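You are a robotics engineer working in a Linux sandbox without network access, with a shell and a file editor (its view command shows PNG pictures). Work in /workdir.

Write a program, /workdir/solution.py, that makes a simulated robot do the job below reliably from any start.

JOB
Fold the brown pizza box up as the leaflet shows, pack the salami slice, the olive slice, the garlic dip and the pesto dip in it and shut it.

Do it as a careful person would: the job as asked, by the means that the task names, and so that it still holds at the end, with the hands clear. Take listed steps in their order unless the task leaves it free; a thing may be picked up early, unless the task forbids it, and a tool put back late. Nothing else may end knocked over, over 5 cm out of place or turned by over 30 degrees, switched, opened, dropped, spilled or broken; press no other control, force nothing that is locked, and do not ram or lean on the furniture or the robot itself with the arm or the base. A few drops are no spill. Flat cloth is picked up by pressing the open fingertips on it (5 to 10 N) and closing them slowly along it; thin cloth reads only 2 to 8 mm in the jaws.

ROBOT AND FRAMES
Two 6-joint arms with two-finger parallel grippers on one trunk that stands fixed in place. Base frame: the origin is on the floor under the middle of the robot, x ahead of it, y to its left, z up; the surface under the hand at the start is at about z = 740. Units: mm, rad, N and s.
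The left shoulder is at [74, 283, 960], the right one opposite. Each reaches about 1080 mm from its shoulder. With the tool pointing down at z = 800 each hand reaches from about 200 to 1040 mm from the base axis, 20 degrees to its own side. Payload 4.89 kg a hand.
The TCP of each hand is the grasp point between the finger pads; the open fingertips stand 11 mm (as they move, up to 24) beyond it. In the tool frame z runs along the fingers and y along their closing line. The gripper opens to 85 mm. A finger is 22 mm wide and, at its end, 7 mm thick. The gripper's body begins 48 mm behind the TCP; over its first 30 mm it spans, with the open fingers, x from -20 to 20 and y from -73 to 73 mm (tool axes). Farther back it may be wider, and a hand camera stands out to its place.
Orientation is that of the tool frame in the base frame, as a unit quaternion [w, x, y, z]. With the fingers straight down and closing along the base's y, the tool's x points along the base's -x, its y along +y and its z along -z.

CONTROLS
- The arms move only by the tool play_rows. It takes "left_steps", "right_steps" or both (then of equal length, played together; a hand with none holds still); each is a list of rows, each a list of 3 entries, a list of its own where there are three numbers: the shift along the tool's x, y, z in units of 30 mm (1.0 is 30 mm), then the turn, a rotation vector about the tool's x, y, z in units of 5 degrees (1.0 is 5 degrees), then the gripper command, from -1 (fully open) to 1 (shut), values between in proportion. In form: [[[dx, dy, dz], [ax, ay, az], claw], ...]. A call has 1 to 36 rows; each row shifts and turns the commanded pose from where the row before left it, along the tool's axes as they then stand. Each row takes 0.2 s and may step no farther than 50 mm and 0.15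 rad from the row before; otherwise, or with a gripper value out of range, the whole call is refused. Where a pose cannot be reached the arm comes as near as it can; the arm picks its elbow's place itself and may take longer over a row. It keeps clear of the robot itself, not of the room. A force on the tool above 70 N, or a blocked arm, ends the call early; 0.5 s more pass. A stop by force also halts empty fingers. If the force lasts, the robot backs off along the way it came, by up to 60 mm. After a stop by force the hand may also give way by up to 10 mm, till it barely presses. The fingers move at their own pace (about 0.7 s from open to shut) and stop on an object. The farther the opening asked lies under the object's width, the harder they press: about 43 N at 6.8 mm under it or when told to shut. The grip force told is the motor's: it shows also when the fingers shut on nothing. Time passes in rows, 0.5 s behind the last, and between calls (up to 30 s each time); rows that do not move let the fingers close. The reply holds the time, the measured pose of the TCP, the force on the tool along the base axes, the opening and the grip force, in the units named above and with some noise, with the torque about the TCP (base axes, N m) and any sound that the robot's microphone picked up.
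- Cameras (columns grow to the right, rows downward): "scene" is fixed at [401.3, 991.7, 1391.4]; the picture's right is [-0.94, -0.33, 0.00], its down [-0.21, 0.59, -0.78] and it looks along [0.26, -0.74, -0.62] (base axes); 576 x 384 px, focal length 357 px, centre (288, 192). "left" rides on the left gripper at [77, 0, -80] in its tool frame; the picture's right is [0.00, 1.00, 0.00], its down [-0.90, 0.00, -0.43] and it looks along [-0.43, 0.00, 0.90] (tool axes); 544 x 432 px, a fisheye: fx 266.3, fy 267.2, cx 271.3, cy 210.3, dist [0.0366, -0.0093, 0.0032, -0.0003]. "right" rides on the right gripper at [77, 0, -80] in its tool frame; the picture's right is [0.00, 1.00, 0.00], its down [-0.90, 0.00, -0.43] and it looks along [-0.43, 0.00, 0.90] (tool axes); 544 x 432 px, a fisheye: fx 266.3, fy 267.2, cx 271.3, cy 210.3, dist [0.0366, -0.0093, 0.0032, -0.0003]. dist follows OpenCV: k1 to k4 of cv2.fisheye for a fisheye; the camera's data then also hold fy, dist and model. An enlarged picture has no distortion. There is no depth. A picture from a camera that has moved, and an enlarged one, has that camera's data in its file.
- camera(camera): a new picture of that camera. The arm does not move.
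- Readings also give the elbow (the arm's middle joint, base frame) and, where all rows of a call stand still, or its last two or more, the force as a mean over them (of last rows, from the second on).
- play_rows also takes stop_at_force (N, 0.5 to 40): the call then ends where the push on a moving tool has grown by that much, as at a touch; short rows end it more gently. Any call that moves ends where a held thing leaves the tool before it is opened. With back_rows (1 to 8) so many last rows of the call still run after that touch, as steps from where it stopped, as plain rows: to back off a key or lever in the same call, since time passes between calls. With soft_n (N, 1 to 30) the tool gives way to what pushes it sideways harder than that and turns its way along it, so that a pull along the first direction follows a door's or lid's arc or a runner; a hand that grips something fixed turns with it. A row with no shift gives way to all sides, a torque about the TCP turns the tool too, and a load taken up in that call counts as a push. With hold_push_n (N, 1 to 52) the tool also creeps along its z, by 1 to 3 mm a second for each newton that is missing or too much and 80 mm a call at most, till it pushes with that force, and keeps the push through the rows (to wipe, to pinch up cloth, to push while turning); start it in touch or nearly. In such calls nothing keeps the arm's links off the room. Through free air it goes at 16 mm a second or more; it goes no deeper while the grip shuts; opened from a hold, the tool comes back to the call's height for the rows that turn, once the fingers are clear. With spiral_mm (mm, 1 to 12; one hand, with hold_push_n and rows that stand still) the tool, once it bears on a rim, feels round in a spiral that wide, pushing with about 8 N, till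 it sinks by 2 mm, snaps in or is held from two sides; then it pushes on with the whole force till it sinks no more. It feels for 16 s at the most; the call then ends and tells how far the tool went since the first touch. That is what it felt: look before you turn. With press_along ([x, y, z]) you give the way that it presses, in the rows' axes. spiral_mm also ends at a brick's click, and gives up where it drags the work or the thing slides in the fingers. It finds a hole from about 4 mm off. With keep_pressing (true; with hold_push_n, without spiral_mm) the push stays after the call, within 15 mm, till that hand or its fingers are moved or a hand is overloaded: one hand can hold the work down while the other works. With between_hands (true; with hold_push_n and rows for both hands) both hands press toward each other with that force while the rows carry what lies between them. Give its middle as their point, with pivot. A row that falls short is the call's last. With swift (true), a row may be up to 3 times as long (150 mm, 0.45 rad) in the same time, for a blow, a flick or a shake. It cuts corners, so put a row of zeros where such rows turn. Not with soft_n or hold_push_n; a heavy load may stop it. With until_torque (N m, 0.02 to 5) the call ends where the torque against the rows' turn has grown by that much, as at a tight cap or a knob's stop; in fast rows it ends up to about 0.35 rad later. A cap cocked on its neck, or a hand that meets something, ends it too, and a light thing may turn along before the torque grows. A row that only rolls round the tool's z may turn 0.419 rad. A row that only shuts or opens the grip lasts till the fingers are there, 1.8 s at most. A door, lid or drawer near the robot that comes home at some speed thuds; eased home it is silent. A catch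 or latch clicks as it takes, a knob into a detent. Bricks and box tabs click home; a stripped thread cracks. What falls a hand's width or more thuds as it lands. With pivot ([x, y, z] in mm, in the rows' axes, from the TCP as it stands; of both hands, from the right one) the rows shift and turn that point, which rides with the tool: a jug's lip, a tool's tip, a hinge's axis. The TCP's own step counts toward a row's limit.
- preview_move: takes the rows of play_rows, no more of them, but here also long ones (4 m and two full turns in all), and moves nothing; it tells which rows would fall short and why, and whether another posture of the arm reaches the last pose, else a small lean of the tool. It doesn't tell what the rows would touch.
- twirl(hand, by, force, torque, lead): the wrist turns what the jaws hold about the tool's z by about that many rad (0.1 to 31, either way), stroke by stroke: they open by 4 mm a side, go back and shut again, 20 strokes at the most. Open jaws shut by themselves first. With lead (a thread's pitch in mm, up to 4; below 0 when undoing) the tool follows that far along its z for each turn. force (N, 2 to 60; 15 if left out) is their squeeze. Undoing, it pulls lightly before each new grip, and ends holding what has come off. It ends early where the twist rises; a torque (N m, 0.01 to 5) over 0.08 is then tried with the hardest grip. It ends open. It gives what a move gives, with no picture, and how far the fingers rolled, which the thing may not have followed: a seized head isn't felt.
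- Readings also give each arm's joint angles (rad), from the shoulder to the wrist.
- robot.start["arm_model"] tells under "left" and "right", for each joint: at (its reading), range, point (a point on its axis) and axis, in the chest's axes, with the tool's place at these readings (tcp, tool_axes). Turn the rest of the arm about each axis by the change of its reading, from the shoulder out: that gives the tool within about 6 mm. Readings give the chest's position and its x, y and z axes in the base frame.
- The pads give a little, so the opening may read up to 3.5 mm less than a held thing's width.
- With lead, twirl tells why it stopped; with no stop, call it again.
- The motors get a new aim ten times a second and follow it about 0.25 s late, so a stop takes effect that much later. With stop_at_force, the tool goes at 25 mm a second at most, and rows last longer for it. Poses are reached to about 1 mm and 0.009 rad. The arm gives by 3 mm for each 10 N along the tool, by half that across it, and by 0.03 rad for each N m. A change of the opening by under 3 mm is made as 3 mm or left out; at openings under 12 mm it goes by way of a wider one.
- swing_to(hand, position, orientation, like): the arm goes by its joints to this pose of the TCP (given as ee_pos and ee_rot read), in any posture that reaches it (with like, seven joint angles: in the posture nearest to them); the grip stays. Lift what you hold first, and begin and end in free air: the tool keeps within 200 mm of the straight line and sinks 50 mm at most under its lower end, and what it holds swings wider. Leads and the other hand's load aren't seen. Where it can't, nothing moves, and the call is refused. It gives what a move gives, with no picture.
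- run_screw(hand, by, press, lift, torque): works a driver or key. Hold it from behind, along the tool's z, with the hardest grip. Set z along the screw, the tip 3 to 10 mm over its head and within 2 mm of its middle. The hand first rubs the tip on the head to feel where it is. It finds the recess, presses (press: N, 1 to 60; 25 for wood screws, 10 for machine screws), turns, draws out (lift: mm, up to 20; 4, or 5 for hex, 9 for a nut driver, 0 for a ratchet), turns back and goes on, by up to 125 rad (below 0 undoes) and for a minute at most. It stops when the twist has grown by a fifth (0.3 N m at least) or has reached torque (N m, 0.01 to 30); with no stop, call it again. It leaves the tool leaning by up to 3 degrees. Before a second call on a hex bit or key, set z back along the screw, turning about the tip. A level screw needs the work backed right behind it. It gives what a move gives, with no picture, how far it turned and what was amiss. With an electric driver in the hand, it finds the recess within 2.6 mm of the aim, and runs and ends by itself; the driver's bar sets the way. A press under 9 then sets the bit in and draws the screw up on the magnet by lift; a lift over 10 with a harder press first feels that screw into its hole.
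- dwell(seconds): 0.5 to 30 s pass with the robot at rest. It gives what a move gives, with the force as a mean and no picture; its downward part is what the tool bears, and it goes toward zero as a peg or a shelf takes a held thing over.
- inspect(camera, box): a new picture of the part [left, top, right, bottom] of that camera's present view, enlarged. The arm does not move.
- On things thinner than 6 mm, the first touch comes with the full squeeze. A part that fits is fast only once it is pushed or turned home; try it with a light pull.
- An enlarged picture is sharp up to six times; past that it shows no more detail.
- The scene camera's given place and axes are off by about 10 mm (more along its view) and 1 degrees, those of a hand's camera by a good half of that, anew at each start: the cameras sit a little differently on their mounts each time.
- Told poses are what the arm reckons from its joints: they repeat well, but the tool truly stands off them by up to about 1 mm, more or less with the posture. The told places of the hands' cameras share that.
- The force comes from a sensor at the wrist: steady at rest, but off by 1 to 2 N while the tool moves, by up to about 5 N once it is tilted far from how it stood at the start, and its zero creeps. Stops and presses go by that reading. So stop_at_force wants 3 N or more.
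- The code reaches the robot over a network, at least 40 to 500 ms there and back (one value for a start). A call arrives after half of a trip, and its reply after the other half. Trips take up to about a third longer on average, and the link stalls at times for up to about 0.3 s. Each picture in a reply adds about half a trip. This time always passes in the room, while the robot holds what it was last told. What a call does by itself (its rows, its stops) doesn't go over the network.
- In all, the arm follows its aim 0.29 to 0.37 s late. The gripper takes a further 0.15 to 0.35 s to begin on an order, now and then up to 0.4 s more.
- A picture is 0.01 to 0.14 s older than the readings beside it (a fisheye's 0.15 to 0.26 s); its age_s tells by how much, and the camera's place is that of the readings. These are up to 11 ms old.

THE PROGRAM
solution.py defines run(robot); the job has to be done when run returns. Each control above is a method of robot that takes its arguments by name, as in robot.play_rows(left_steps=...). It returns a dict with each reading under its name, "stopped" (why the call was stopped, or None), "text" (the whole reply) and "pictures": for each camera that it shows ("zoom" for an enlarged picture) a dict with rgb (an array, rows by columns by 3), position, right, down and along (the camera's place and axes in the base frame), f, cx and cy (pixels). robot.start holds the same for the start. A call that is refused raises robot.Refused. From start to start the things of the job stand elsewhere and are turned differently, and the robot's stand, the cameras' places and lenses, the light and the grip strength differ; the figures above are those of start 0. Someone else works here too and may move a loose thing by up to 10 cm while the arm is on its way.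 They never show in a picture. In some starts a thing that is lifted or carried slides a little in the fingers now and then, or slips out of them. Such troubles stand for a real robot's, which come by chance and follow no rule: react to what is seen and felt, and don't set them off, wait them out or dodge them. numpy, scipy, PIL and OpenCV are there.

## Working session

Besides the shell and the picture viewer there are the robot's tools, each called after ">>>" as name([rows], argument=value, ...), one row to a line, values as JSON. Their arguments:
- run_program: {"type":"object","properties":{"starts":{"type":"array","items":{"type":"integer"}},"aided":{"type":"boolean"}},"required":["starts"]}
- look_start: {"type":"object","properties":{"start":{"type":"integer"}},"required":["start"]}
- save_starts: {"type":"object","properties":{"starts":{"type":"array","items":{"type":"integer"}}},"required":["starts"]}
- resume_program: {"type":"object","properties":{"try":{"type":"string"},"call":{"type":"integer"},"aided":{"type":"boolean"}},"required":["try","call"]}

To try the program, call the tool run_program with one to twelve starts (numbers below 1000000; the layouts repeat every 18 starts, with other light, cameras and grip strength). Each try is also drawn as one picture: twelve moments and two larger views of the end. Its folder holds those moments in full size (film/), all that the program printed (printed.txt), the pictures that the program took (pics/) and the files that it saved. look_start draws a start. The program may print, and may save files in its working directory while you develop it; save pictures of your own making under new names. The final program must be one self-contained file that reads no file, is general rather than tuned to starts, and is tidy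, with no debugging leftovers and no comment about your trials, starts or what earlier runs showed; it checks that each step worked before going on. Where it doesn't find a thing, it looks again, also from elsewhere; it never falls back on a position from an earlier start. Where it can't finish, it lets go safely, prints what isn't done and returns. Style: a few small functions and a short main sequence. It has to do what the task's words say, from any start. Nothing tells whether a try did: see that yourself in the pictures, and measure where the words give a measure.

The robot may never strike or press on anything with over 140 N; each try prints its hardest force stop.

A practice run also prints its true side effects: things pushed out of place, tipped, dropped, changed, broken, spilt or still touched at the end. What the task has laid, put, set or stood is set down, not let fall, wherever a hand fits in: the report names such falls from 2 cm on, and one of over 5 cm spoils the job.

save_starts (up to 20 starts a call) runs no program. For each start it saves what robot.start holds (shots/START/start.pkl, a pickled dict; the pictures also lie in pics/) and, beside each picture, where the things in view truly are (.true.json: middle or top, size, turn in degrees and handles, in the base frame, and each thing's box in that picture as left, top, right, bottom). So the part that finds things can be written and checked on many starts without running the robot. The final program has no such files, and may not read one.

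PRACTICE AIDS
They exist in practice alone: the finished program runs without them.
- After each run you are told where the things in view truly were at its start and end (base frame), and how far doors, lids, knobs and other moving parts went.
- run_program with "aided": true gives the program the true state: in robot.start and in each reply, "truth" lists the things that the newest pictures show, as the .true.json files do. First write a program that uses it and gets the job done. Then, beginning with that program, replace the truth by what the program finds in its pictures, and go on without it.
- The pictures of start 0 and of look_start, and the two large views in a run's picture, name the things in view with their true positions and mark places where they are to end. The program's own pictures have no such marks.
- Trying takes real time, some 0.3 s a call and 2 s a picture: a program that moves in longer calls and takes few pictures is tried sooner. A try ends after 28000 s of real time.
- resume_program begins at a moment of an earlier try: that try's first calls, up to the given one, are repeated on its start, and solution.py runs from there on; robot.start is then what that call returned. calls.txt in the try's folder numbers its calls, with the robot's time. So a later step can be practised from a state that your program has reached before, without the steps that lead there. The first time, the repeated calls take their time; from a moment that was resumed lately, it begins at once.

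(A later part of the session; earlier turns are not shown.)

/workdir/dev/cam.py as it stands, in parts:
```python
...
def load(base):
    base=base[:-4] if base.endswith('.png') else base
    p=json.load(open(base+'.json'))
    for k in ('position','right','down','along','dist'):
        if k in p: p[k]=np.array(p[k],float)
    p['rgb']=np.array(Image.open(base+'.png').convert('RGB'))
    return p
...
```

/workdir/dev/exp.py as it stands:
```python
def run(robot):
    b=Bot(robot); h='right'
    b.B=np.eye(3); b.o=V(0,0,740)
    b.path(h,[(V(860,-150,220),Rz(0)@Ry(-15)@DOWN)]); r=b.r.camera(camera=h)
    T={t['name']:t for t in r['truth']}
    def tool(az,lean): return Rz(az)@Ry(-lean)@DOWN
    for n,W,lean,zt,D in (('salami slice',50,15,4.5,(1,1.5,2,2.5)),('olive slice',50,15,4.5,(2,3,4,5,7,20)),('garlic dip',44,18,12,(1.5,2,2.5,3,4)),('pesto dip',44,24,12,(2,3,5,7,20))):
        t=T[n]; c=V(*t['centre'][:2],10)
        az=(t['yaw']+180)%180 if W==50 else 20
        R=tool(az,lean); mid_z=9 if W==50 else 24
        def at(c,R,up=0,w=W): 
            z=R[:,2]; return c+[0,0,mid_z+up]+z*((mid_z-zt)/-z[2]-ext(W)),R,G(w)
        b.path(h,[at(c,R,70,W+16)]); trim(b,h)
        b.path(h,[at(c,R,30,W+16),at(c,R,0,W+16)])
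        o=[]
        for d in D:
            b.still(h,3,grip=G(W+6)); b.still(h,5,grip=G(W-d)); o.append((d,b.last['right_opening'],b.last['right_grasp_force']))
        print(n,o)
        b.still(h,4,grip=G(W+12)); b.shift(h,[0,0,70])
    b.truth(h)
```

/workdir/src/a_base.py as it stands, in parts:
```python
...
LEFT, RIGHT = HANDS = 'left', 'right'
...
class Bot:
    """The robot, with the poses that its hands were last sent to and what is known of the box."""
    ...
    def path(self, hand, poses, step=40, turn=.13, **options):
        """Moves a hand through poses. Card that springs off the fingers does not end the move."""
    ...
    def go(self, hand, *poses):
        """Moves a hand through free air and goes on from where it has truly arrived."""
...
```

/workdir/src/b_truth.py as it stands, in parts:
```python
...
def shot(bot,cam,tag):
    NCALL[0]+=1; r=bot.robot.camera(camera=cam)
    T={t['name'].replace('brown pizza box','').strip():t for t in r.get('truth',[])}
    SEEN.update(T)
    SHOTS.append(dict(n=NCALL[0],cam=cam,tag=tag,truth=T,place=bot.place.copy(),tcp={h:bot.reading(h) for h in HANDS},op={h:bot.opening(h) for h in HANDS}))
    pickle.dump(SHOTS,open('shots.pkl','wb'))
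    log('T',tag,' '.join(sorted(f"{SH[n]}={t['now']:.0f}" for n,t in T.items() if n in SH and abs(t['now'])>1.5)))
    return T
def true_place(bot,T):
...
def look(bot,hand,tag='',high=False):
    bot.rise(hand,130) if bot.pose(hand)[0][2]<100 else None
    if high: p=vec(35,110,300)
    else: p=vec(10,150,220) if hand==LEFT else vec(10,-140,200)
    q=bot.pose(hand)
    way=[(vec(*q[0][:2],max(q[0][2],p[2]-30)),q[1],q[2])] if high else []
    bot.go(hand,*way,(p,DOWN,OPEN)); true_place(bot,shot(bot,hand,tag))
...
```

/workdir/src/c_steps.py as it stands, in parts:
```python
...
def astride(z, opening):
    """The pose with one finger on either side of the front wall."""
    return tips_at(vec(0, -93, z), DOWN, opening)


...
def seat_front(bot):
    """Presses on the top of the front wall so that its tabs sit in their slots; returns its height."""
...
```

View /workdir/start0/pics/000_scene.png

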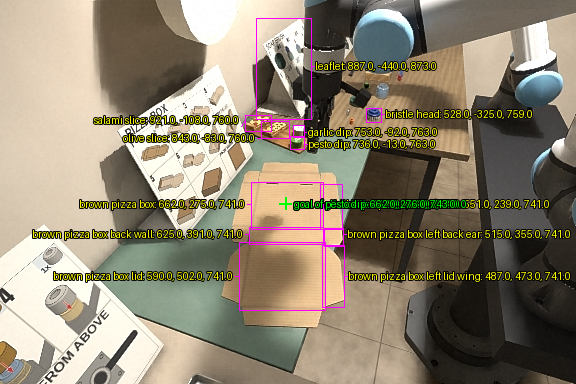

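View /workdir/dev/sheet_left0.png

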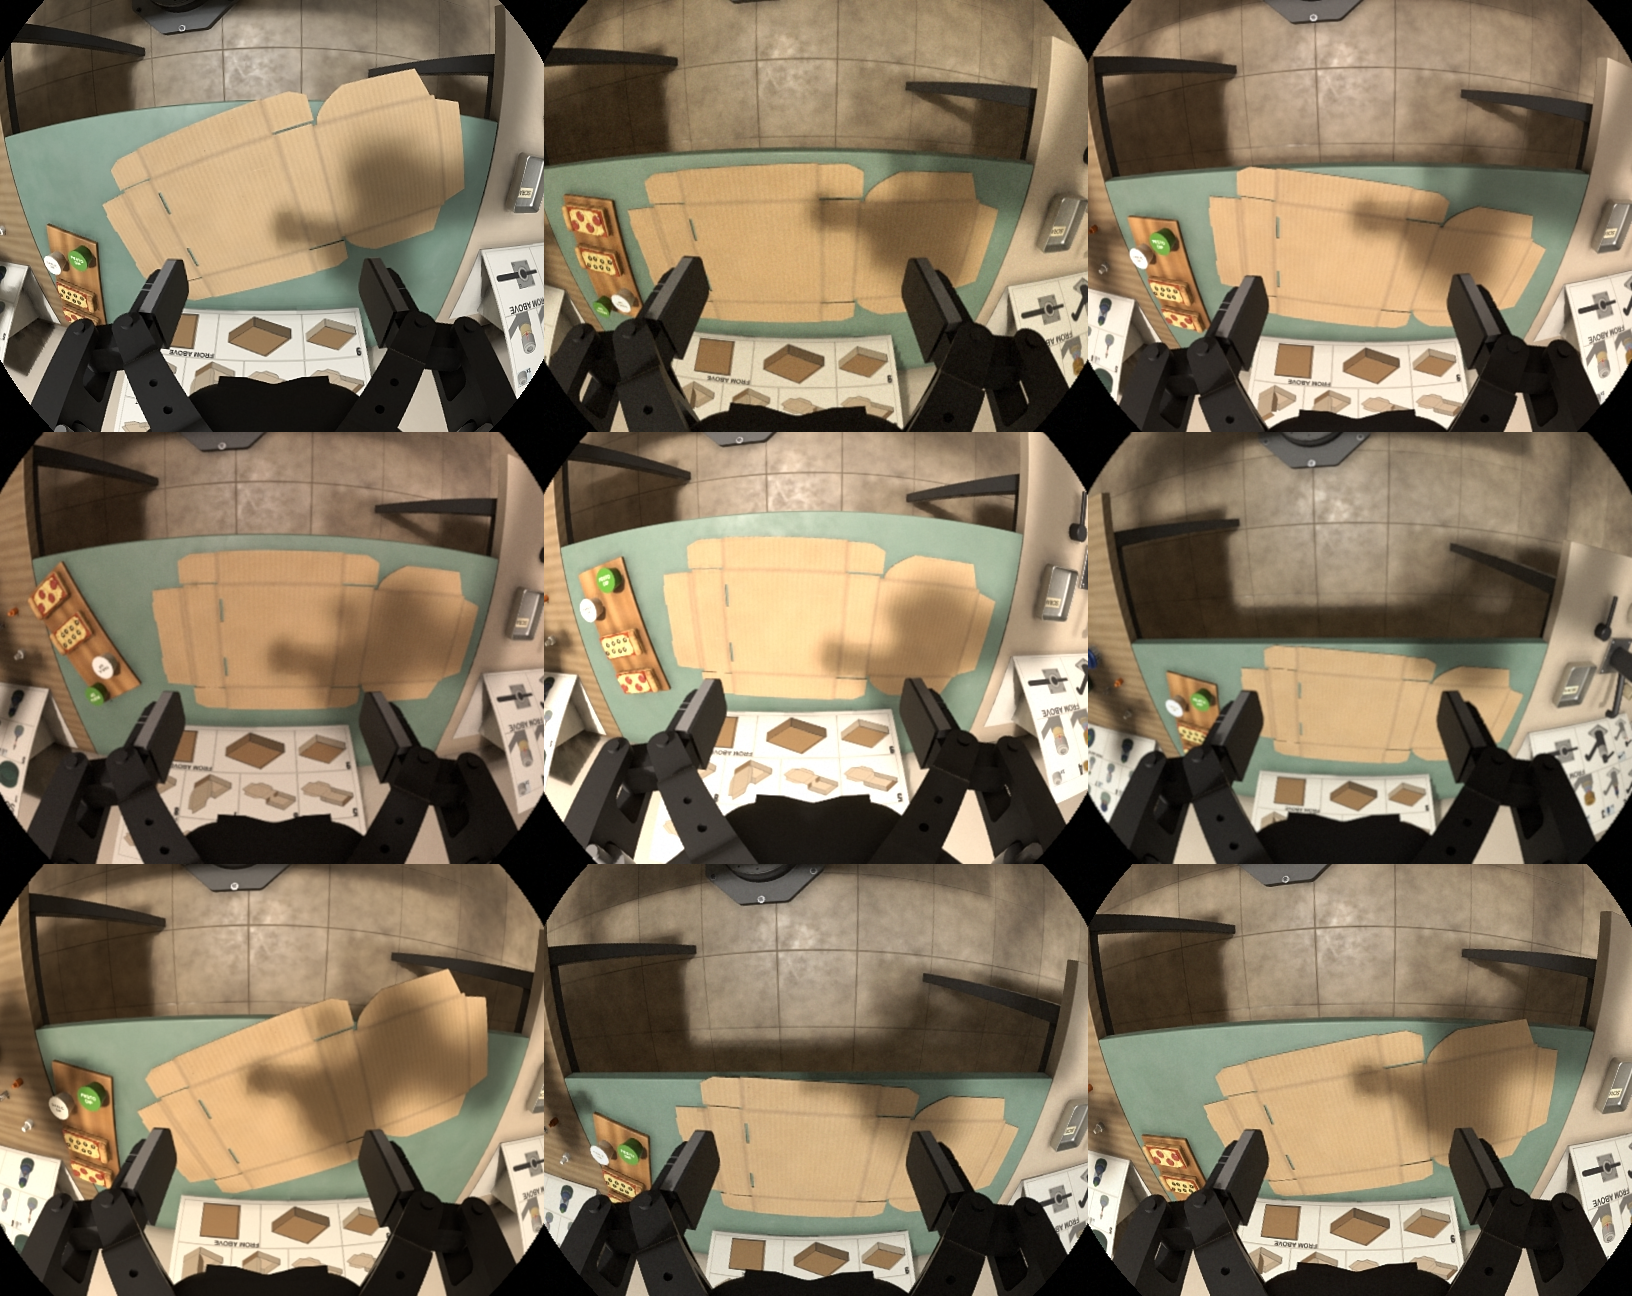

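```bash
cd /workdir && sed -n 100,142p runs/045_start0/log.txt | cut -c1-220; echo; grep -h -E "NOTE (pinch|seat|wall|fork)|T (front|seated)" runs/04[35]_start*/log.txt | cut -c1-200
```

```text
83 crease_wall_top r (0.2 -91.0 58.4) d (0.2 -1.0 0.4) F (-0.5 -4.2 0.4) op 85.2 | (-3.4 0.3 43.9) 
84 crease_wall_top r (0.2 -104.8 16.5) d (0.2 -4.0 4.4) F (-1.8 -14.1 11.0) op 85.5 | (-2.9 1.3 43.1) 
85 roll_wall r (-0.0 -92.1 80.9) d (-0.0 -0.5 0.7) F (0.4 -2.8 1.4) op 86.1 | (-3.7 2.2 43.9) 
86 roll_wall r (-0.4 -86.3 55.1) d (-0.4 0.7 4.8) F (0.6 1.7 7.5) op 24.1 | (-3.1 1.3 43.5) 
87 roll_wall r (-0.6 -86.5 39.7) d (-0.6 1.0 2.3) F (-1.0 2.6 4.7) op 24.1 | (-3.0 1.5 43.3) 
88 roll_wall r (-0.6 -90.5 41.1) d (-0.6 2.0 -0.6) F (1.7 8.3 -2.7) op 15.6 | (-3.1 -0.2 43.9) 
89 roll_wall r (-0.5 -93.2 41.7) d (-0.5 -0.2 0.2) F (-3.4 -1.5 -2.5) op 9.2 | (-3.1 -0.9 43.8) 
89 NOTE pinch 9.2
90 dwell (-3.3 -0.8 43.9) (-2.1 -1.1 -3.4)
91 roll_wall r (-0.0 -93.3 97.4) d (-0.0 -0.3 -0.3) F (-0.3 0.2 0.0) op 40.0 | (-2.8 -0.6 43.5) 
92 look r (0.4 -93.3 137.6) d (0.4 -0.3 -0.1) F (-0.5 0.4 -0.4) op 40.0 | (-2.8 -0.6 43.5) 
93 look r (0.3 -93.2 137.4) d (-0.1 0.1 -0.2) F (-0.1 0.6 -0.2) op 40.0 | (-3.2 -0.7 43.5) 
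94 look r (9.8 -140.5 199.9) d (-0.2 -0.5 -0.1) F (-0.9 0.1 0.1) op 85.2 | (-3.1 0.4 43.2) 
95 T front FW=90 IW=109 LFE=90 LS=89 RFE=90 RS=88 WT=70
95    at (612.8 264.0 0.6)
96 seat_front r (-0.3 -90.7 85.0) d (-0.3 1.4 0.6) F (-0.5 0.1 0.4) op 0.0 | (-3.0 -0.8 43.7) 
97 seat_front r (-0.5 -90.9 79.0) d (0.0 0.0 0.0) F (-1.2 0.7 2.4) op 0.0 | (-3.1 -0.6 43.6) TOUCH
98 seat_front r (-0.5 -90.2 78.3) d (0.0 0.7 -0.7) F (-10.2 -10.3 44.0) op 0.0 | (-2.6 0.7 43.2) 
98 NOTE seat 53.9
99 seat_front r (-1.1 -88.7 94.6) d (-0.7 2.2 -24.4) F (-0.6 -0.2 -0.3) op 0.0 | (-3.6 0.3 45.5) 
100 seat_front r (-0.6 -88.8 120.9) d (0.5 -0.1 0.9) F (-0.8 0.1 0.1) op 0.0 | (-3.2 -0.1 45.5) 
101 look r (9.5 -140.2 200.0) d (-0.5 -0.2 0.0) F (-0.5 0.2 0.0) op 84.8 | (-3.4 0.2 46.2) 
102 T seated FW=90 IW=109 LFE=90 LS=88 RFE=90 RS=88 WT=70
102    at (613.0 264.0 0.6)
103 fold_tray l (-4.4 57.1 48.1) d (0.0 0.0 0.0) F (-0.0 -0.1 0.0) op 52.8 | (-0.5 0.5 -0.2) stopped in row 1 (left hand): the held thing left the tool; the commanded pose is now the measured one
104 fold_tray l (-2.2 59.2 65.2) d (-0.1 0.3 -0.1) F (-0.3 -0.5 0.3) op 49.7 | (-0.7 0.4 0.0) 
105 fold_tray l (-2.5 59.3 170.1) d (-0.3 0.1 0.1) F (-0.2 -0.2 -0.3) op 49.7 | (-0.5 0.2 0.3) 
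106 look l (10.4 150.2 220.0) d (0.4 0.2 0.0) F (-0.5 -0.4 0.2) op 85.2 | (-0.7 0.2 0.2) 
107 T  FW=52 IW=62 LFE=85 RFE=84 RS=85 WT=52
107    at (613.1 264.2 0.7)
108 turn_tray r (-0.9 -93.3 104.4) d (-0.9 -0.3 1.2) F (-0.4 0.3 0.2) op 36.0 | (-0.2 -0.7 0.2) 
109 turn_tray r (-0.3 -93.6 52.3) d (-0.3 -0.6 -0.3) F (-0.6 0.2 0.2) op 2.9 | (-0.2 -0.1 -0.1) 
109 NOTE wall 2.9
110 turn_tray r (14.7 -172.9 122.3) d (-0.1 -0.6 -0.3) F (-0.6 0.0 -0.3) op 36.0 | (-0.3 -0.1 0.0) 
111 look l (9.2 149.3 220.0) d (-0.8 -0.7 0.0) F (-0.2 0.0 0.4) op 85.2 | (-0.7 1.0 0.4) 
112 T  FW=16 IW=52 LFE=81 LS=83 RFE=80 RS=82 WT=44
112    at (594.8 236.8 14.3)
113 hold r (-0.3 -43.8 31.1) d (-0.3 0.2 -0.1) F (0.1 0.8 0.0) op 50.1 | (-0.2 -0.0 0.3) 
114 hold r (-0.4 -44.1 26.4) d (0.0 0.0 0.0) F (-0.5 0.9 0.8) op 50.1 | (-0.4 -0.1 -0.1) TOUCH
115 hold r (1.2 -44.0 25.0) d (1.6 0.1 -1.4) F (-8.5 -1.4 43.3) op 52.8 | (-0.4 0.0 0.1) 
116 look l (10.3 149.0 220.0) d (0.3 -1.0 0.0) F (-0.5 -0.5 -0.1) op 85.2 | (-9.4 -1.4 45.7) 
117 T  FW=16 IW=52 LFE=81 LS=83 RFE=80 RS=82 WT=44
117    at (595.0 237.0 14.3)

93 NOTE pinch 9.2
98 T front FW=90 IW=101 LFE=90 LS=89 RFE=90 RS=89 WT=78
101 NOTE seat 52.1
105 T seated FW=89 IW=90 LFE=90 LS=89 RFE=90 RS=89 WT=89
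112 NOTE wall 9.6
142 NOTE fork 0.0
154 NOTE fork 0.0
166 NOTE fork 0.0
101 NOTE pinch 9.2
106 T front FW=90 IW=102 LFE=90 LS=88 RFE=90 RS=88 WT=76
109 NOTE seat 52.0
113 T seated FW=89 IW=90 LFE=90 LS=89 RFE=90 RS=89 WT=89
120 NOTE wall 9.6
150 NOTE fork 2.9
162 NOTE fork 2.9
174 NOTE fork 2.9
94 NOTE pinch 14.4
99 T front FW=51 IW=55 LFE=85 LS=83 RFE=83 RS=82 WT=55
102 NOTE seat 51.6
106 T seated FW=51 IW=55 LFE=85 LS=83 RFE=83 RS=82 WT=53
113 NOTE wall 2.9
143 NOTE fork 2.9
155 NOTE fork 2.9
167 NOTE fork 2.9
94 NOTE pinch 10.4
99 T front FW=90 IW=101 LFE=90 LS=89 RFE=90 RS=89 WT=78
102 NOTE seat 52.7
106 T seated FW=89 IW=90 LFE=90 LS=89 RFE=90 RS=89 WT=89
113 NOTE wall 9.5
143 NOTE fork 0.0
155 NOTE fork 0.0
167 NOTE fork 0.0
89 NOTE pinch 9.2
95 T front FW=90 IW=109 LFE=90 LS=89 RFE=90 RS=88 WT=70
98 NOTE seat 53.9
102 T seated FW=90 IW=109 LFE=90 LS=88 RFE=90 RS=88 WT=70
109 NOTE wall 2.9
137 NOTE fork 2.9
149 NOTE fork 2.9
161 NOTE fork 2.9
89 NOTE pinch 19.2
92 NOTE pinch 9.6
98 T front FW=90 IW=104 LFE=90 LS=88 RFE=90 RS=88 WT=75
101 NOTE seat 52.0
105 T seated FW=89 IW=90 LFE=90 LS=89 RFE=90 RS=89 WT=89
112 NOTE wall 9.6
140 NOTE fork 2.9
152 NOTE fork 2.9
164 NOTE fork 2.9
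91 NOTE pinch 9.1
97 T front FW=90 IW=99 LFE=90 LS=89 RFE=90 RS=89 WT=80
100 NOTE seat 52.7
104 T seated FW=89 IW=90 LFE=90 LS=89 RFE=90 RS=89 WT=89
111 NOTE wall 9.4
139 NOTE fork 70.7
151 NOTE fork 2.8
163 NOTE fork 2.8
83 NOTE pinch 13.2
86 NOTE pinch 9.3
92 T front FW=90 IW=104 LFE=90 LS=88 RFE=90 RS=88 WT=76
95 NOTE seat 52.3
99 T seated FW=89 IW=91 LFE=90 LS=89 RFE=90 RS=89 WT=88
106 NOTE wall 9.6
134 NOTE fork 3.3
146 NOTE fork 2.7
158 NOTE fork 2.7
90 NOTE pinch 9.2
96 T front FW=90 IW=104 LFE=90 LS=88 RFE=90 RS=88 WT=75
99 NOTE seat 52.0
103 T seated FW=89 IW=90 LFE=90 LS=89 RFE=90 RS=89 WT=89
110 NOTE wall 9.6
138 NOTE fork 2.9
150 NOTE fork 2.9
162 NOTE fork 3.2
97 NOTE pinch 9.2
103 T front FW=90 IW=104 LFE=90 LS=88 RFE=90 RS=88 WT=75
106 NOTE seat 52.5
110 T seated FW=89 IW=90 LFE=90 LS=89 RFE=90 RS=89 WT=89
117 NOTE wall 9.6
145 NOTE fork 70.4
157 NOTE fork 2.8
169 NOTE fork 2.8
91 NOTE pinch 9.1
97 T front FW=90 IW=103 LFE=90 LS=88 RFE=90 RS=88 WT=76
100 NOTE seat 52.5
104 T seated FW=89 IW=90 LFE=90 LS=89 RFE=90 RS=89 WT=89
111 NOTE wall 9.4
139 NOTE fork 2.8
151 NOTE fork 2.8
163 NOTE fork 2.8
97 NOTE pinch 9.2
103 T front FW=90 IW=103 LFE=90 LS=89 RFE=90 RS=88 WT=76
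106 NOTE seat 52.8
110 T seated FW=89 IW=90 LFE=90 LS=89 RFE=90 RS=89 WT=89
117 NOTE wall 9.5
145 NOTE fork 2.7
157 NOTE fork 2.7
169 NOTE fork 2.7
```

```bash
cd /workdir && cat dev/k1.py dev/fake.py dev/ik.py; grep -n -i -E "reach|body" runs/045_start1[07]/log.txt | cut -c1-400
```

```text
import sys; sys.path.insert(0,'/workdir/dev'); from fake import *
exec(open('/workdir/src/a_base.py').read()+open('/workdir/src/c_steps.py').read())
def note(*a): pass
def extra_look(*a): pass
for x,y,yaw in [eval(a) for a in sys.argv[1:]]:
    f=Fake(); b=Bot(f); b.place=vec(x,y,yaw); print(x,y,yaw)
    def hi(): 
        q=b.pose(LEFT); b.go(LEFT,(vec(*q[0][:2],max(q[0][2],270)),q[1],q[2]),(vec(35,110,300),DOWN,OPEN))
    for tag,fn in (('hold',lambda:hold(b,RIGHT,-35,50)),('ears',lambda:[fold_ear(b,LEFT,s,BACK) for s in (-1,1)]),('raise',lambda:(raise_lid(b),hi())),('near',lambda:(fold_wing(b,-1),hi())),('far',lambda:(fold_wing(b,1),hi())),('flap',lambda:(fold_flap(b),hi())),('shut',lambda:(park(b,RIGHT),shut_lid(b)))):
        f.tag=tag; fn()
    f.log={k:v for k,v in f.log.items() if k[1]=='l' or v['e']>1}; f.report()
import sys; sys.path.insert(0,'/workdir/dev')
import numpy as np
from ik import ik,fk,M,IDX
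from scipy.spatial.transform import Rotation as Rot
class Fake:
    """kinematics only; records worst ik error and joint margins by caller"""
    def __init__(s):
        s.q={h:np.array([M[h]['at'][j] for j in IDX]) for h in ('left','right')}
        s.c={h:fk(h,s.q[h])[:2] for h in s.q}; s.op={h:85. for h in s.q}; s.log={}; s.tag=''; s.start=s.reply(); s.pts=[]
    def reply(s,stop=None):
        d={'stopped':stop,'text':''}
        for h in s.q:
            x,y,z,w=Rot.from_matrix(s.c[h][1]).as_quat()
            d.update({h+'_ee_pos':s.c[h][0].tolist(),h+'_ee_rot':[w,x,y,z],h+'_opening':s.op[h],h+'_contact_force':[0,0,0],h+'_grasp_force':0})
        return d
    def dwell(s,seconds): return s.reply()
    def play_rows(s,left_steps=None,right_steps=None,stop_at_force=None,**k):
        for h,rows in (('left',left_steps),('right',right_steps)):
            for d,a,g in rows or []:
                assert np.linalg.norm(d)*30<=50.01 and np.radians(np.linalg.norm(a)*5)<=.1501
                p,R=s.c[h]; d=np.array(d)*30
                if stop_at_force: d=d/np.linalg.norm(d)*7
                s.c[h]=p+R@d,R@Rot.from_rotvec(np.radians(np.array(a)*5)).as_matrix(); s.op[h]=(1-g)*42.5
                s.q[h],e=ik(h,*s.c[h],s.q[h]); q=s.q[h]
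                L=s.log.setdefault((s.tag,h[0]),dict(e=0,elb=[9,-9],w1=[9,-9],w2=[9,-9],roll=[9,-9],xmax=0))
                L['e']=max(L['e'],e)
                for n,i in (('elb',2),('w1',3),('w2',4),('roll',5)): L[n]=[min(L[n][0],q[i]),max(L[n][1],q[i])]
                p,R=s.c[h]; L['xmax']=max(L['xmax'],(p-R[:,2]*200)[0])
        return s.reply('touch' if stop_at_force else None)
    def report(s):
        for k,L in s.log.items(): print('  ',k,'err %.0f'%L['e'],*[f'{n} {L[n][0]:.2f}..{L[n][1]:.2f}' for n in ('elb','w1','w2','roll')],'xwrist %.0f'%L['xmax'])
import numpy as np, pickle
from scipy.spatial.transform import Rotation as Rot
M=pickle.load(open('/workdir/shots/0/start.pkl','rb'))['arm_model']
IDX=[0,1,3,4,5,6]
def fk(h,q):
    m=M[h]; R=np.eye(3); t=np.zeros(3); ax=[];pt=[]
    for i,j in enumerate(IDX):
        a=np.array(m['axis'][j]); a/=np.linalg.norm(a); p=np.array(m['point'][j])+[0,0,960]
        ax.append(R@a); pt.append(R@p+t)
        Rj=Rot.from_rotvec(a*(q[i]-m['at'][j])).as_matrix()
        t=R@(p-Rj@p)+t; R=R@Rj
    return R@(np.array(m['tcp'])+[0,0,960])+t, R@np.array(m['tool_axes']).T, np.array(ax), np.array(pt)
def ik(h,p,R,q=None):
    m=M[h]; q=np.array([m['at'][j] for j in IDX]) if q is None else q.copy()
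    lo,hi=np.array([m['range'][j] for j in IDX]).T
    for it in range(200):
        pp,RR,ax,pt=fk(h,q)
        e=np.r_[p-pp,300*Rot.from_matrix(R@RR.T).as_rotvec()]
        if np.linalg.norm(e)<0.05: break
        J=np.vstack([np.cross(ax,pp-pt).T,300*ax.T])
        dq=np.linalg.solve(J.T@J+100*np.eye(6),J.T@e); dq*=min(1,0.2/np.abs(dq).max())
        q=np.clip(q+dq,lo,hi)
    return q,np.linalg.norm(e)
runs/045_start10/log.txt:166:138 fold_wing l (-157.5 321.6 191.5) d (0.0 0.0 0.0) F (0.3 -1.2 0.4) op 70.7 | (-3.5 0.3 45.1) left hand out of reach, approached as far as the arm can: row 27 (row 27: the arm would meet the robot's body; short by 5.0 mm and 0.035 rad)
runs/045_start10/log.txt:167:139 fold_wing l (-126.7 263.1 141.7) d (0.0 0.0 0.0) F (-0.3 -1.1 0.4) op 70.7 | (-3.5 0.7 44.5) left hand out of reach, approached as far as the arm can: row 3 (row 3: the arm would meet the robot's body; short by 8.0 mm and 0.0 rad)
runs/045_start10/log.txt:169:140 fold_wing l (-126.7 262.8 141.3) d (0.0 0.0 0.0) F (0.6 -1.0 0.5) op 2.8 | (-3.8 0.3 45.0) left hand out of reach, approached as far as the arm can: row 1 (row 1: the arm would meet the robot's body; short by 3.0 mm and 0.087 rad)
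runs/045_start10/log.txt:171:142 fold_wing l (-126.5 262.5 141.9) d (0.0 0.0 0.0) F (-0.4 -2.4 -0.2) op 2.8 | (-3.5 0.3 45.0) left hand out of reach, approached as far as the arm can: row 1 (row 1: the arm would meet the robot's body; short by 4.0 mm and 0.105 rad)
runs/045_start17/log.txt:173:144 fold_wing l (-152.9 324.0 194.4) d (0.0 0.0 0.0) F (-1.5 -1.9 2.7) op 70.4 | (-5.0 -1.5 44.3) left hand out of reach, approached as far as the arm can: row 27 (row 27: the arm would meet the robot's body; short by 11.0 mm and 0.087 rad)
runs/045_start17/log.txt:174:145 fold_wing l (-151.5 320.2 191.6) d (0.0 0.0 0.0) F (-1.4 -1.9 2.8) op 70.4 | (-5.0 -1.5 44.8) left hand out of reach, approached as far as the arm can: row 1 (row 1: the arm would meet the robot's body; short by 26.0 mm and 0.017 rad)
runs/045_start17/log.txt:176:146 fold_wing l (-128.5 267.0 148.7) d (0.0 0.0 0.0) F (1.3 -2.0 2.4) op 2.8 | (-5.3 -1.4 44.8) left hand out of reach, approached as far as the arm can: row 2 (row 2: the arm would meet the robot's body; short by 7.0 mm and 0.017 rad)
```

```bash
cd /workdir && sed -n 88,100p runs/045_start0/calls.txt | cut -c1-150; cat src/exp.py; grep -n -E "food|pull_closer|take" runs/045_start15/log.txt | cut -c1-200 | head -50; python3 - <<'E'
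import json,numpy as np
for s in range(18):
    T={}
    for c in ('left','right','scene'):
        for t in json.load(open(f'/workdir/shots/{s}/pics/000_{c}.true.json'))['things']: T[t['name']]=t
    out=[]
    for n in ('salami slice','olive slice','garlic dip','pesto dip'):
        if n in T:
            t=T[n]; c=np.array(t['centre'][:2]); b=np.degrees(np.arctan2(c[1]+420,c[0]-60))
            out.append(f"{n[:3]} ({c[0]:.0f},{c[1]:.0f}) d{np.linalg.norm(c-[60,-420]):.0f}"+(f" rel{(t['yaw']-b+90)%180-90:.0f}" if 'slice' in n else ''))
    print(s,*out)
E
```

```text
88 229.6 s play_rows
89 233.6 s play_rows
90 238.1 s dwell
91 240.1 s play_rows
92 241.0 s play_rows
93 241.9 s play_rows
94 243.1 s play_rows
95 243.2 s camera
96 246.8 s play_rows
97 248.1 s play_rows
98 250.8 s play_rows
99 251.7 s play_rows
100 252.6 s play_rows

def T(bot,tag,cam=LEFT): return shot(bot,cam,tag)
def to_roll(bot):
    def lifting(angle):
        radius = 104 - np.interp(angle, [3, 8, 17, 25], [5.5, 4.5, 4, 6])
        tilt = np.interp(angle, [1.5, 5, 12, 20], [4, 12, 30, 45])
        return outer_tip(-96.5 - radius * cos(angle), radius * sin(angle) - .5, tilt)
    def standing(angle):
        radius = np.interp(angle, [40, 90], [46, 38])
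        y = -96.5 - radius * cos(angle) - np.interp(angle, [40, 90], [0, 2])
        return outer_tip(y, radius * sin(angle), np.interp(angle, [30, 90], [4, 30]))
    floor = under_edge(bot, RIGHT, lambda z: outer_tip(-206, z, 4))
    bot.path(RIGHT, [outer_tip(y, floor, 4) for y in (-201, -198, -195.5, -195)]
             + [lifting(a) for a in (1.5, 3, 5, 8, 11, 14, 17, 20, 22.5)]
             + [outer_tip(*p) for p in ((-185, 40.5, 45), (-180, 42, 45), (-174, 43, 45), (-166, 43, 38),
                                        (-156, 43, 28), (-144, 43, 18), (-130, 40, 10))], turn=.07); T(bot,'up')
    bot.path(RIGHT, [outer_tip(-146, 35, 6), outer_tip(-153, 20, 4)]
             + [outer_tip(y, floor, 4) for y in (-153, -147, -143.5, -142.5)], step=10); T(bot,'down')
    bot.path(RIGHT, [standing(a) for a in (3, 7, 12, 18, 25, 32, 40, 50, 60, 70, 80, 90)]); T(bot,'90')
    bot.path(RIGHT, [outer_tip(-99, 37, 66)]); T(bot,'tilt')
    for z, tilt, opening in (37, 64, 45), (36, 45, 37), (36, 27, 31), (35, 4, 27), (26, 0, 24), (13, 0, 23):
        bot.path(RIGHT, [outer_tip(-99, z, tilt, opening)], step=2.5, turn=.05); true_place(Bot(bot.robot),T(bot,'roll'))
def run(robot):
    bot=Bot(robot); bot.gap[LEFT]=50; true_place(bot,T(bot,'',RIGHT))
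    to_roll(bot)
    bot.path(RIGHT, [outer_tip(-99, 17, 0, 13)], step=1.2); T(bot,'pinch')
    bot.path(RIGHT, [astride(17, 3)] * 4); T(bot,'pinch')
    bot.path(RIGHT, [astride(17, 0)] * 4); T(bot,'pinch0')
    for z in (20,23):
        bot.path(RIGHT, [astride(z, 0)] * 3); T(bot,f'z{z}')
    print(open('log.txt').read()[-10:])
206:172 find_food r (22.6 -383.1 190.7) d (0.5 0.6 0.7) F (-0.6 -0.4 0.6) op 83.2 | (-1.0 -1.2 -1.0) 
207:173 T food FL=66 FW=89 LW=93 RFE=90 RW=89 WT=87
208:173 food [1025.0, -189.0, 760.0] 114.0 0
209:174 find_food r (22.1 -384.2 190.5) d (0.0 -0.5 0.5) F (-0.3 -0.6 0.0) op 83.2 | (-0.8 -1.7 -1.0) 
210:175 T food FL=66 FW=89 LW=93 RFE=90 RW=89 WT=87
211:175 food [950.0, -223.0, 760.0] 114.0 0
212:176 take r (53.3 -398.9 104.9) d (0.3 -0.1 -0.0) F (-0.2 -0.6 0.4) op 64.7 | (-1.1 -1.4 -0.7) 
214:178 take r (52.7 -399.2 64.5) d (-0.3 -0.4 -0.4) F (0.4 -1.0 0.4) op 64.7 | (-0.5 -1.4 -1.2) 
216:180 take r (52.6 -399.0 34.7) d (-0.1 0.1 0.2) F (-0.9 -0.1 0.7) op 64.7 | (-0.6 -1.2 -0.9) 
217:181 take r (53.2 -398.2 35.7) d (0.1 0.6 0.8) F (-0.4 -1.1 2.7) op 45.6 | (-0.7 -1.3 -1.1) 
219:182 take r (53.3 -398.2 86.7) d (0.2 0.6 -0.2) F (-0.3 -0.6 -0.9) op 45.6 | (-0.9 -1.2 -1.0) 
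232:194 find_food r (21.7 -383.9 188.8) d (-0.4 -0.3 -1.2) F (-0.1 0.1 0.4) op 85.2 | (-0.5 -1.5 -0.9) 
233:195 T food FL=66 FW=89 LW=93 RFE=90 RW=89 WT=87
234:195 food [1025.0, -189.0, 760.0] 114.0 0
235:196 pull_closer r (134.4 -396.0 67.1) d (0.2 0.8 1.0) F (-0.7 -0.3 0.5) op 30.0 | (-0.5 -1.5 -0.8) 
236:197 pull_closer r (134.8 -396.3 52.9) d (0.0 0.0 0.0) F (-0.8 -0.5 0.8) op 30.0 | (-0.5 -1.9 -0.9) TOUCH
237:198 pull_closer r (50.1 -402.1 53.7) d (0.2 0.0 0.8) F (-0.9 -0.4 0.8) op 30.0 | (-0.7 -1.7 -0.8) 
238:199 pull_closer r (48.8 -402.8 92.9) d (-1.1 -0.7 0.0) F (-1.4 0.1 0.4) op 30.0 | (-0.9 -1.3 -0.4) 
239:200 pull_closer r (49.5 -402.6 120.4) d (0.7 0.3 0.4) F (-0.3 -0.3 0.1) op 30.0 | (-0.4 -1.7 -1.4) 
240:201 find_food r (21.7 -383.2 190.5) d (-0.4 0.5 0.5) F (-0.1 -0.7 0.3) op 85.2 | (-0.4 -1.0 -1.0) 
241:202 T food FL=66 FW=89 LW=93 RFE=90 RW=89 WT=87
242:202 food [1020.0, -191.0, 760.0] 115.0 0
243:203 pull_closer r (128.8 -397.3 65.4) d (-0.0 -0.3 -0.7) F (-0.9 -0.3 0.0) op 29.6 | (-0.9 -1.5 -0.7) 
244:204 pull_closer r (129.4 -397.6 53.0) d (0.0 0.0 0.0) F (-0.9 -0.7 0.9) op 29.6 | (-0.8 -1.3 -0.7) TOUCH
245:205 pull_closer r (44.9 -404.3 53.6) d (0.2 0.7 0.6) F (-0.9 -0.2 0.6) op 29.6 | (-0.9 -1.5 -0.6) 
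246:206 pull_closer r (44.4 -404.2 93.2) d (-0.3 0.8 0.2) F (-0.9 -0.3 0.1) op 29.6 | (-0.0 -1.5 -0.6) 
247:207 pull_closer r (44.2 -404.3 119.8) d (-0.1 -0.1 -0.2) F (-0.3 -0.3 -0.2) op 29.6 | (-0.4 -1.3 -0.8) 
248:208 find_food r (22.1 -384.2 190.0) d (0.0 -0.5 0.0) F (-0.6 -0.5 0.4) op 85.2 | (-0.8 -1.4 -1.3) 
249:209 T food FL=66 FW=89 LW=93 RFE=90 RW=89 WT=87
250:209 food [1018.0, -192.0, 760.0] 115.0 0
251:210 pull_closer r (126.8 -396.5 66.6) d (0.2 0.8 0.5) F (-1.1 -0.4 1.1) op 30.0 | (-0.5 -1.5 -1.2) 
252:211 pull_closer r (127.1 -397.2 52.4) d (0.0 0.0 0.0) F (-1.1 -0.0 0.5) op 30.0 | (-0.9 -1.5 -1.3) TOUCH
253:212 pull_closer r (42.3 -404.4 52.4) d (-0.1 0.2 0.0) F (-0.7 -0.2 0.0) op 30.0 | (-0.9 -1.7 -1.4) 
254:213 pull_closer r (42.9 -404.3 92.3) d (0.6 0.2 -0.1) F (-0.7 -0.1 1.1) op 30.0 | (-0.8 -1.4 -0.9) 
255:214 pull_closer r (42.5 -404.3 119.6) d (-0.4 0.0 -0.4) F (-0.6 0.6 0.1) op 30.0 | (-0.7 -1.6 -1.1) 
256:215 find_food r (21.9 -384.3 190.3) d (-0.1 -0.7 0.3) F (-0.4 -0.2 -0.2) op 84.8 | (-0.4 -1.4 -0.8) 
257:216 T food FL=66 FW=89 LW=93 RFE=90 RW=89 WT=87
258:216 food [1010.0, -195.0, 760.0] 116.0 0
259:217 pull_closer r (118.2 -396.6 66.8) d (0.1 0.7 0.7) F (-0.6 0.3 1.2) op 30.0 | (-0.7 -1.2 -0.5) 
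260:218 pull_closer r (118.1 -396.7 52.7) d (0.0 0.0 0.0) F (-1.0 0.1 0.1) op 30.0 | (-0.7 -1.2 -0.8) TOUCH
261:219 pull_closer r (33.2 -406.1 54.0) d (-0.3 -0.6 1.3) F (-0.7 -0.2 0.0) op 30.0 | (-0.8 -1.4 -0.6) 
262:220 pull_closer r (32.9 -405.6 93.4) d (-0.6 -0.0 0.7) F (-0.9 -0.3 0.0) op 30.0 | (-1.2 -1.7 -0.5) 
263:221 pull_closer r (32.7 -405.7 119.3) d (-0.3 -0.1 -0.7) F (-0.8 -0.2 0.3) op 30.0 | (-0.7 -1.7 -0.7) 
264:222 find_food r (22.0 -383.7 190.5) d (-0.0 -0.1 0.5) F (-0.4 -0.6 0.4) op 84.8 | (-1.0 -1.8 -0.5) 
265:223 T food FL=66 FW=89 LW=93 RFE=90 RW=89 WT=87
266:223 food [1007.0, -197.0, 760.0] 116.0 0
267:224 pull_closer r (115.3 -397.9 66.8) d (0.7 0.3 0.7) F (-1.5 0.2 1.0) op 30.4 | (-0.7 -1.7 -0.7) 
268:225 pull_closer r (115.7 -398.2 52.8) d (0.0 0.0 0.0) F (-0.9 -0.5 0.1) op 30.4 | (-1.0 -2.1 -0.6) TOUCH
269:226 pull_closer r (31.0 -406.8 52.0) d (-0.2 0.3 -0.8) F (-1.0 -0.3 0.1) op 30.4 | (-0.7 -1.7 -0.6) 
270:227 pull_closer r (31.5 -407.1 91.4) d (0.3 -0.0 -1.4) F (-1.1 -0.4 0.6) op 30.4 | (-0.3 -1.5 -0.2) 
0 sal (921,-108) d916 rel53 oli (843,-83) d852 rel50 gar (753,-92) d767 pes (736,-13) d789
1 sal (739,-165) d725 rel63 oli (821,-174) d800 rel66 gar (907,-148) d890 pes (939,-222) d901
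2 sal (907,-225) d869 rel73 oli (826,-219) d792 rel71 gar (740,-247) d702 pes (705,-175) d690
3 sal (623,-218) d598 rel-84 oli (696,-182) d679 rel-85 gar (755,-113) d760 pes (822,-158) d806
4 sal (834,-69) d850 rel74 oli (753,-81) d771 rel72 gar (676,-128) d682 pes (627,-64) d669
5 sal (952,-218) d915 rel64 oli (873,-199) d843 rel62 gar (784,-215) d752 pes (760,-138) d755
6 sal (847,-232) d809 rel63 oli (767,-212) d737 rel60 gar (678,-225) d648 pes (656,-148) d655
7 sal (906,-225) d868 rel57 oli (829,-197) d801 rel54 gar (739,-202) d713 pes (725,-123) d728
8 sal (838,-121) d833 rel70 oli (920,-119) d911 rel72 gar (1002,-83) d1000 pes (1044,-152) d1020
9 sal (723,-188) d702 rel74 oli (805,-184) d781 rel75 gar (886,-145) d871 pes (929,-213) d893
10 sal (797,-111) d799 rel86 oli (719,-137) d717 rel86 gar (652,-197) d633 pes (592,-144) d599
11 sal (934,-213) d898 rel65 oli (854,-195) d825 rel62 gar (766,-212) d736 pes (741,-135) d738
12 sal (791,-80) d806 rel77 oli (871,-64) d886 rel78 gar (946,-13) d975 pes (999,-74) d1001
13 sal (739,-192) d716 rel-81 oli (812,-153) d798 rel-82 gar (868,-83) d875 pes (936,-126) d924
14 sal (756,-167) d741 rel-25 oli (749,-249) d710 rel-19 gar (776,-335) d721 pes (703,-368) d645
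15 sal (1025,-189) d992 rel-79 oli (950,-223) d912 rel-78 gar (889,-289) d839 pes (823,-242) d783
16 sal (700,-42) d743 rel49 oli (781,-56) d808 rel53 gar (869,-36) d896 pes (896,-112) d891
17 sal (616,-226) d589 rel86 oli (696,-205) d671 rel86 gar (767,-150) d757 pes (824,-207) d793
```

```bash
cd /workdir && cat > src/exp.py <<'E'

def run(robot):
    bot=Bot(robot); bot.gap[LEFT]=50; true_place(bot,shot(bot,RIGHT,''))
    bot.go(RIGHT, astride(80, 30))
    bot.path(RIGHT, [astride(17, 30)]); bot.path(RIGHT,[astride(17,20),astride(17,14)]+[astride(17, 0)] * 8); shot(bot,RIGHT,'pinch')
    for z in (15,13,11,9):
        bot.path(RIGHT, [astride(z, 0)]*2); shot(bot,RIGHT,f'z{z}')
    bot.path(RIGHT, [astride(11, 40)] * 4 + [astride(75, 40)])
    look(bot,RIGHT,'free')
    seat_front(bot); look(bot,RIGHT,'seated')
E
cat src/a_base.py src/b_truth.py src/c_steps.py src/exp.py > solution.py
```

```text
(no output)
```

>>> resume_program(try="045_start0", call=95, aided=true)

```text
start 0: the program ran to its end; ended at 274 s after 25 calls; force stops 0; side effects: pizza box is still touched; picture: runs/046_start0/film.png
truly, at the start (base frame, mm): brown pizza box middle [662.0, 275.0, 741.0], turned 18.0 degrees; salami slice middle [921.0, -108.0, 760.0], turned 73.0 degrees; brown pizza box inside top [662.0, 276.0, 743.0], turned 18.0 degrees; olive slice middle [843.0, -83.0, 760.0], turned 73.0 degrees; garlic dip middle [753.0, -92.0, 763.0], turned 73.0 degrees; pesto dip middle [736.0, -13.0, 763.0], turned 73.0 degrees; pump piston middle [698.0, -280.0, 754.0], turned -90.0 degrees; pump spring middle [628.0, -325.0, 753.0], turned -90.0 degrees; soap valve middle [598.0, -255.0, 752.0], turned -90.0 degrees; brown pizza box left back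 ear middle [515.0, 355.0, 741.0], turned to 0.0 degrees (shut 90.0, open 0.0); brown pizza box back wall middle [625.0, 391.0, 741.0], turned to -0.0 degrees (shut 90.0, open 0.0); brown pizza box left side middle [551.0, 239.0, 741.0], turned to 0.0 degrees (shut 90.0, open 0.0); leaflet middle [887.0, -440.0, 873.0], turned -90.0 degrees; brown pizza box left lid wing middle [487.0, 473.0, 741.0], turned to 0.0 degrees (shut 90.0, open 0.0); bristle head middle [528.0, -325.0, 759.0], turned -90.0 degrees; brown pizza box lid middle [590.0, 502.0, 741.0], turned to 0.0 degrees (shut 90.0, open 0.0)
truly, at the end (base frame, mm): brown pizza box middle [613.0, 264.0, 741.0], turned 1.0 degrees; salami slice middle [921.0, -108.0, 760.0], turned 73.0 degrees; brown pizza box inside top [613.0, 266.0, 743.0], turned 1.0 degrees; olive slice middle [843.0, -83.0, 760.0], turned 73.0 degrees; garlic dip middle [753.0, -92.0, 763.0], turned 73.0 degrees; pesto dip middle [736.0, -13.0, 763.0], turned 73.0 degrees; brown pizza box back wall middle [612.0, 386.0, 742.0], turned to 0.5 degrees (shut 90.0, open 0.0); brown pizza box left side middle [521.0, 263.0, 767.0], turned to 89.2 degrees (shut 90.0, open 0.0); brown pizza box left back ear middle [520.0, 384.0, 766.0], turned to -0.3 degrees (shut 90.0, open 0.0); brown pizza box right side middle [705.0, 265.0, 767.0], turned to 89.2 degrees (shut 90.0, open 0.0); brown pizza box right back ear middle [704.0, 386.0, 766.0], turned to -0.5 degrees (shut 90.0, open 0.0); brown pizza box inner wall middle [614.0, 174.0, 767.0], turned to 90.7 degrees (shut 90.0, open 0.0); brown pizza box wall top middle [614.0, 171.0, 792.0], turned to 88.5 degrees (shut 90.0, open 0.0); brown pizza box front wall middle [614.0, 167.0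, 767.0], turned to 89.4 degrees (shut 90.0, open 0.0); brown pizza box left front ear middle [552.0, 170.0, 767.0], turned to 89.6 degrees (shut 90.0, open 0.0); brown pizza box right front ear middle [677.0, 171.0, 767.0], turned to 89.6 degrees (shut 90.0, open 0.0)
truly, parts that move: brown pizza box left back ear turns from 90 (shut) to 0 (open) degrees: 0 at the start, -11.3 to 0 on the way, -0.3 at the end; brown pizza box back wall turns from 90 (shut) to 0 (open) degrees: -0 at the start, -0 to 0.5 on the way, 0.5 at the end; brown pizza box left side turns from 90 (shut) to 0 (open) degrees: 0 at the start, 0 to 140 on the way, 89.2 at the end; brown pizza box left lid wing turns from 90 (shut) to 0 (open) degrees: 0 at the start, 0 to 0.2 on the way, 0.2 at the end; brown pizza box lid turns from 90 (shut) to 0 (open) degrees: 0 at the start, -0.4 to 0 on the way, -0.4 at the end; brown pizza box right back ear turns from 90 (shut) to 0 (open) degrees: 0 at the start, -7.9 to 0.1 on the way, -0.5 at the end; brown pizza box right side turns from 90 (shut) to 0 (open) degrees: 0 at the start, 0 to 138.4 on the way, 89.2 at the end; brown pizza box right lid wing turns from 90 (shut) to 0 (open) degrees: 0 at the start, 0 to 0.1 on the way, 0.1 at the end
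```

```bash
cd /workdir && cut -c1-200 runs/046_start0/log.txt
```

```text
1 T  FW=90 IW=109 LFE=90 LS=89 RFE=90 RS=88 WT=70
1    at (612.8 264.0 0.6)
2 run r (0.3 -93.0 103.9) d (0.3 -0.0 0.0) F (-0.4 0.5 0.2) op 30.0 | (-3.1 -1.5 44.2) 
3 run r (-0.3 -92.7 40.3) d (-0.3 0.3 -0.6) F (-0.8 0.2 0.2) op 30.0 | (-3.0 -0.9 43.9) 
4 run r (-0.7 -93.6 41.6) d (-0.7 -0.6 0.1) F (-0.8 -3.4 1.3) op 9.2 | (-3.2 -0.2 43.5) 
5 T pinch FW=90 IW=109 LFE=90 LS=88 RFE=90 RS=88 WT=71
6 run r (-0.7 -93.6 41.5) d (-0.7 -0.6 2.0) F (-3.8 -3.7 5.1) op 9.2 | (-2.5 -0.3 42.9) 
7 T z15 FW=90 IW=109 LFE=90 LS=88 RFE=90 RS=88 WT=71
8 run r (-0.7 -93.6 41.5) d (-0.7 -0.6 4.0) F (-3.0 -4.3 10.4) op 9.2 | (-3.1 -0.2 43.3) 
9 T z13 FW=90 IW=109 LFE=90 LS=88 RFE=90 RS=88 WT=71
10 run r (-0.7 -93.5 41.4) d (-0.7 -0.5 5.9) F (-3.7 -4.5 12.5) op 9.2 | (-2.9 -0.2 42.6) 
11 T z11 FW=90 IW=109 LFE=90 LS=88 RFE=90 RS=88 WT=72
12 run r (-0.6 -93.5 41.4) d (-0.6 -0.5 7.9) F (-6.2 -5.6 14.4) op 9.2 | (-2.4 -0.3 42.4) 
13 T z9 FW=90 IW=108 LFE=90 LS=88 RFE=90 RS=88 WT=72
14 run r (-0.2 -92.9 98.2) d (-0.2 0.1 0.5) F (-1.2 0.3 -0.1) op 40.0 | (-2.8 -0.2 43.4) 
15 look r (-0.1 -93.1 137.5) d (-0.1 -0.1 -0.2) F (-1.1 0.5 0.0) op 40.0 | (-2.9 -0.2 43.5) 
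16 look r (-0.2 -92.9 137.3) d (-0.1 0.2 -0.2) F (-0.6 0.5 -0.3) op 40.0 | (-3.1 -0.6 43.6) 
17 look r (10.4 -140.0 200.8) d (0.4 -0.0 0.8) F (-1.2 0.5 0.2) op 84.8 | (-3.4 0.4 43.7) 
18 T free FW=90 IW=104 LFE=90 LS=88 RFE=90 RS=88 WT=75
18    at (613.2 264.2 0.6)
19 seat_front r (-1.1 -92.4 84.3) d (-1.1 -0.3 -0.1) F (-0.7 0.4 0.5) op 0.0 | (-2.8 -0.5 43.7) 
20 seat_front r (-0.4 -92.2 77.9) d (0.0 0.0 0.0) F (-0.6 0.5 0.0) op 0.0 | (-3.0 -0.4 43.9) TOUCH
21 seat_front r (-0.3 -90.5 76.4) d (0.1 1.7 -1.5) F (-10.8 -10.0 42.7) op 0.0 | (-3.0 0.5 43.4) 
21 NOTE seat 52.0
22 seat_front r (-0.9 -90.0 93.1) d (-0.5 2.2 -24.8) F (-0.5 0.2 0.0) op 0.0 | (-3.3 0.3 46.0) 
23 seat_front r (-0.4 -90.1 120.0) d (0.5 -0.1 0.0) F (-0.8 0.8 -0.2) op 0.0 | (-3.3 0.2 45.4) 
24 look r (10.0 -139.9 200.6) d (0.0 0.1 0.6) F (-0.9 0.8 0.2) op 85.2 | (-3.2 -0.1 45.7) 
25 T seated FW=89 IW=91 LFE=90 LS=89 RFE=90 RS=89 WT=88
25    at (613.2 264.2 0.6)
```

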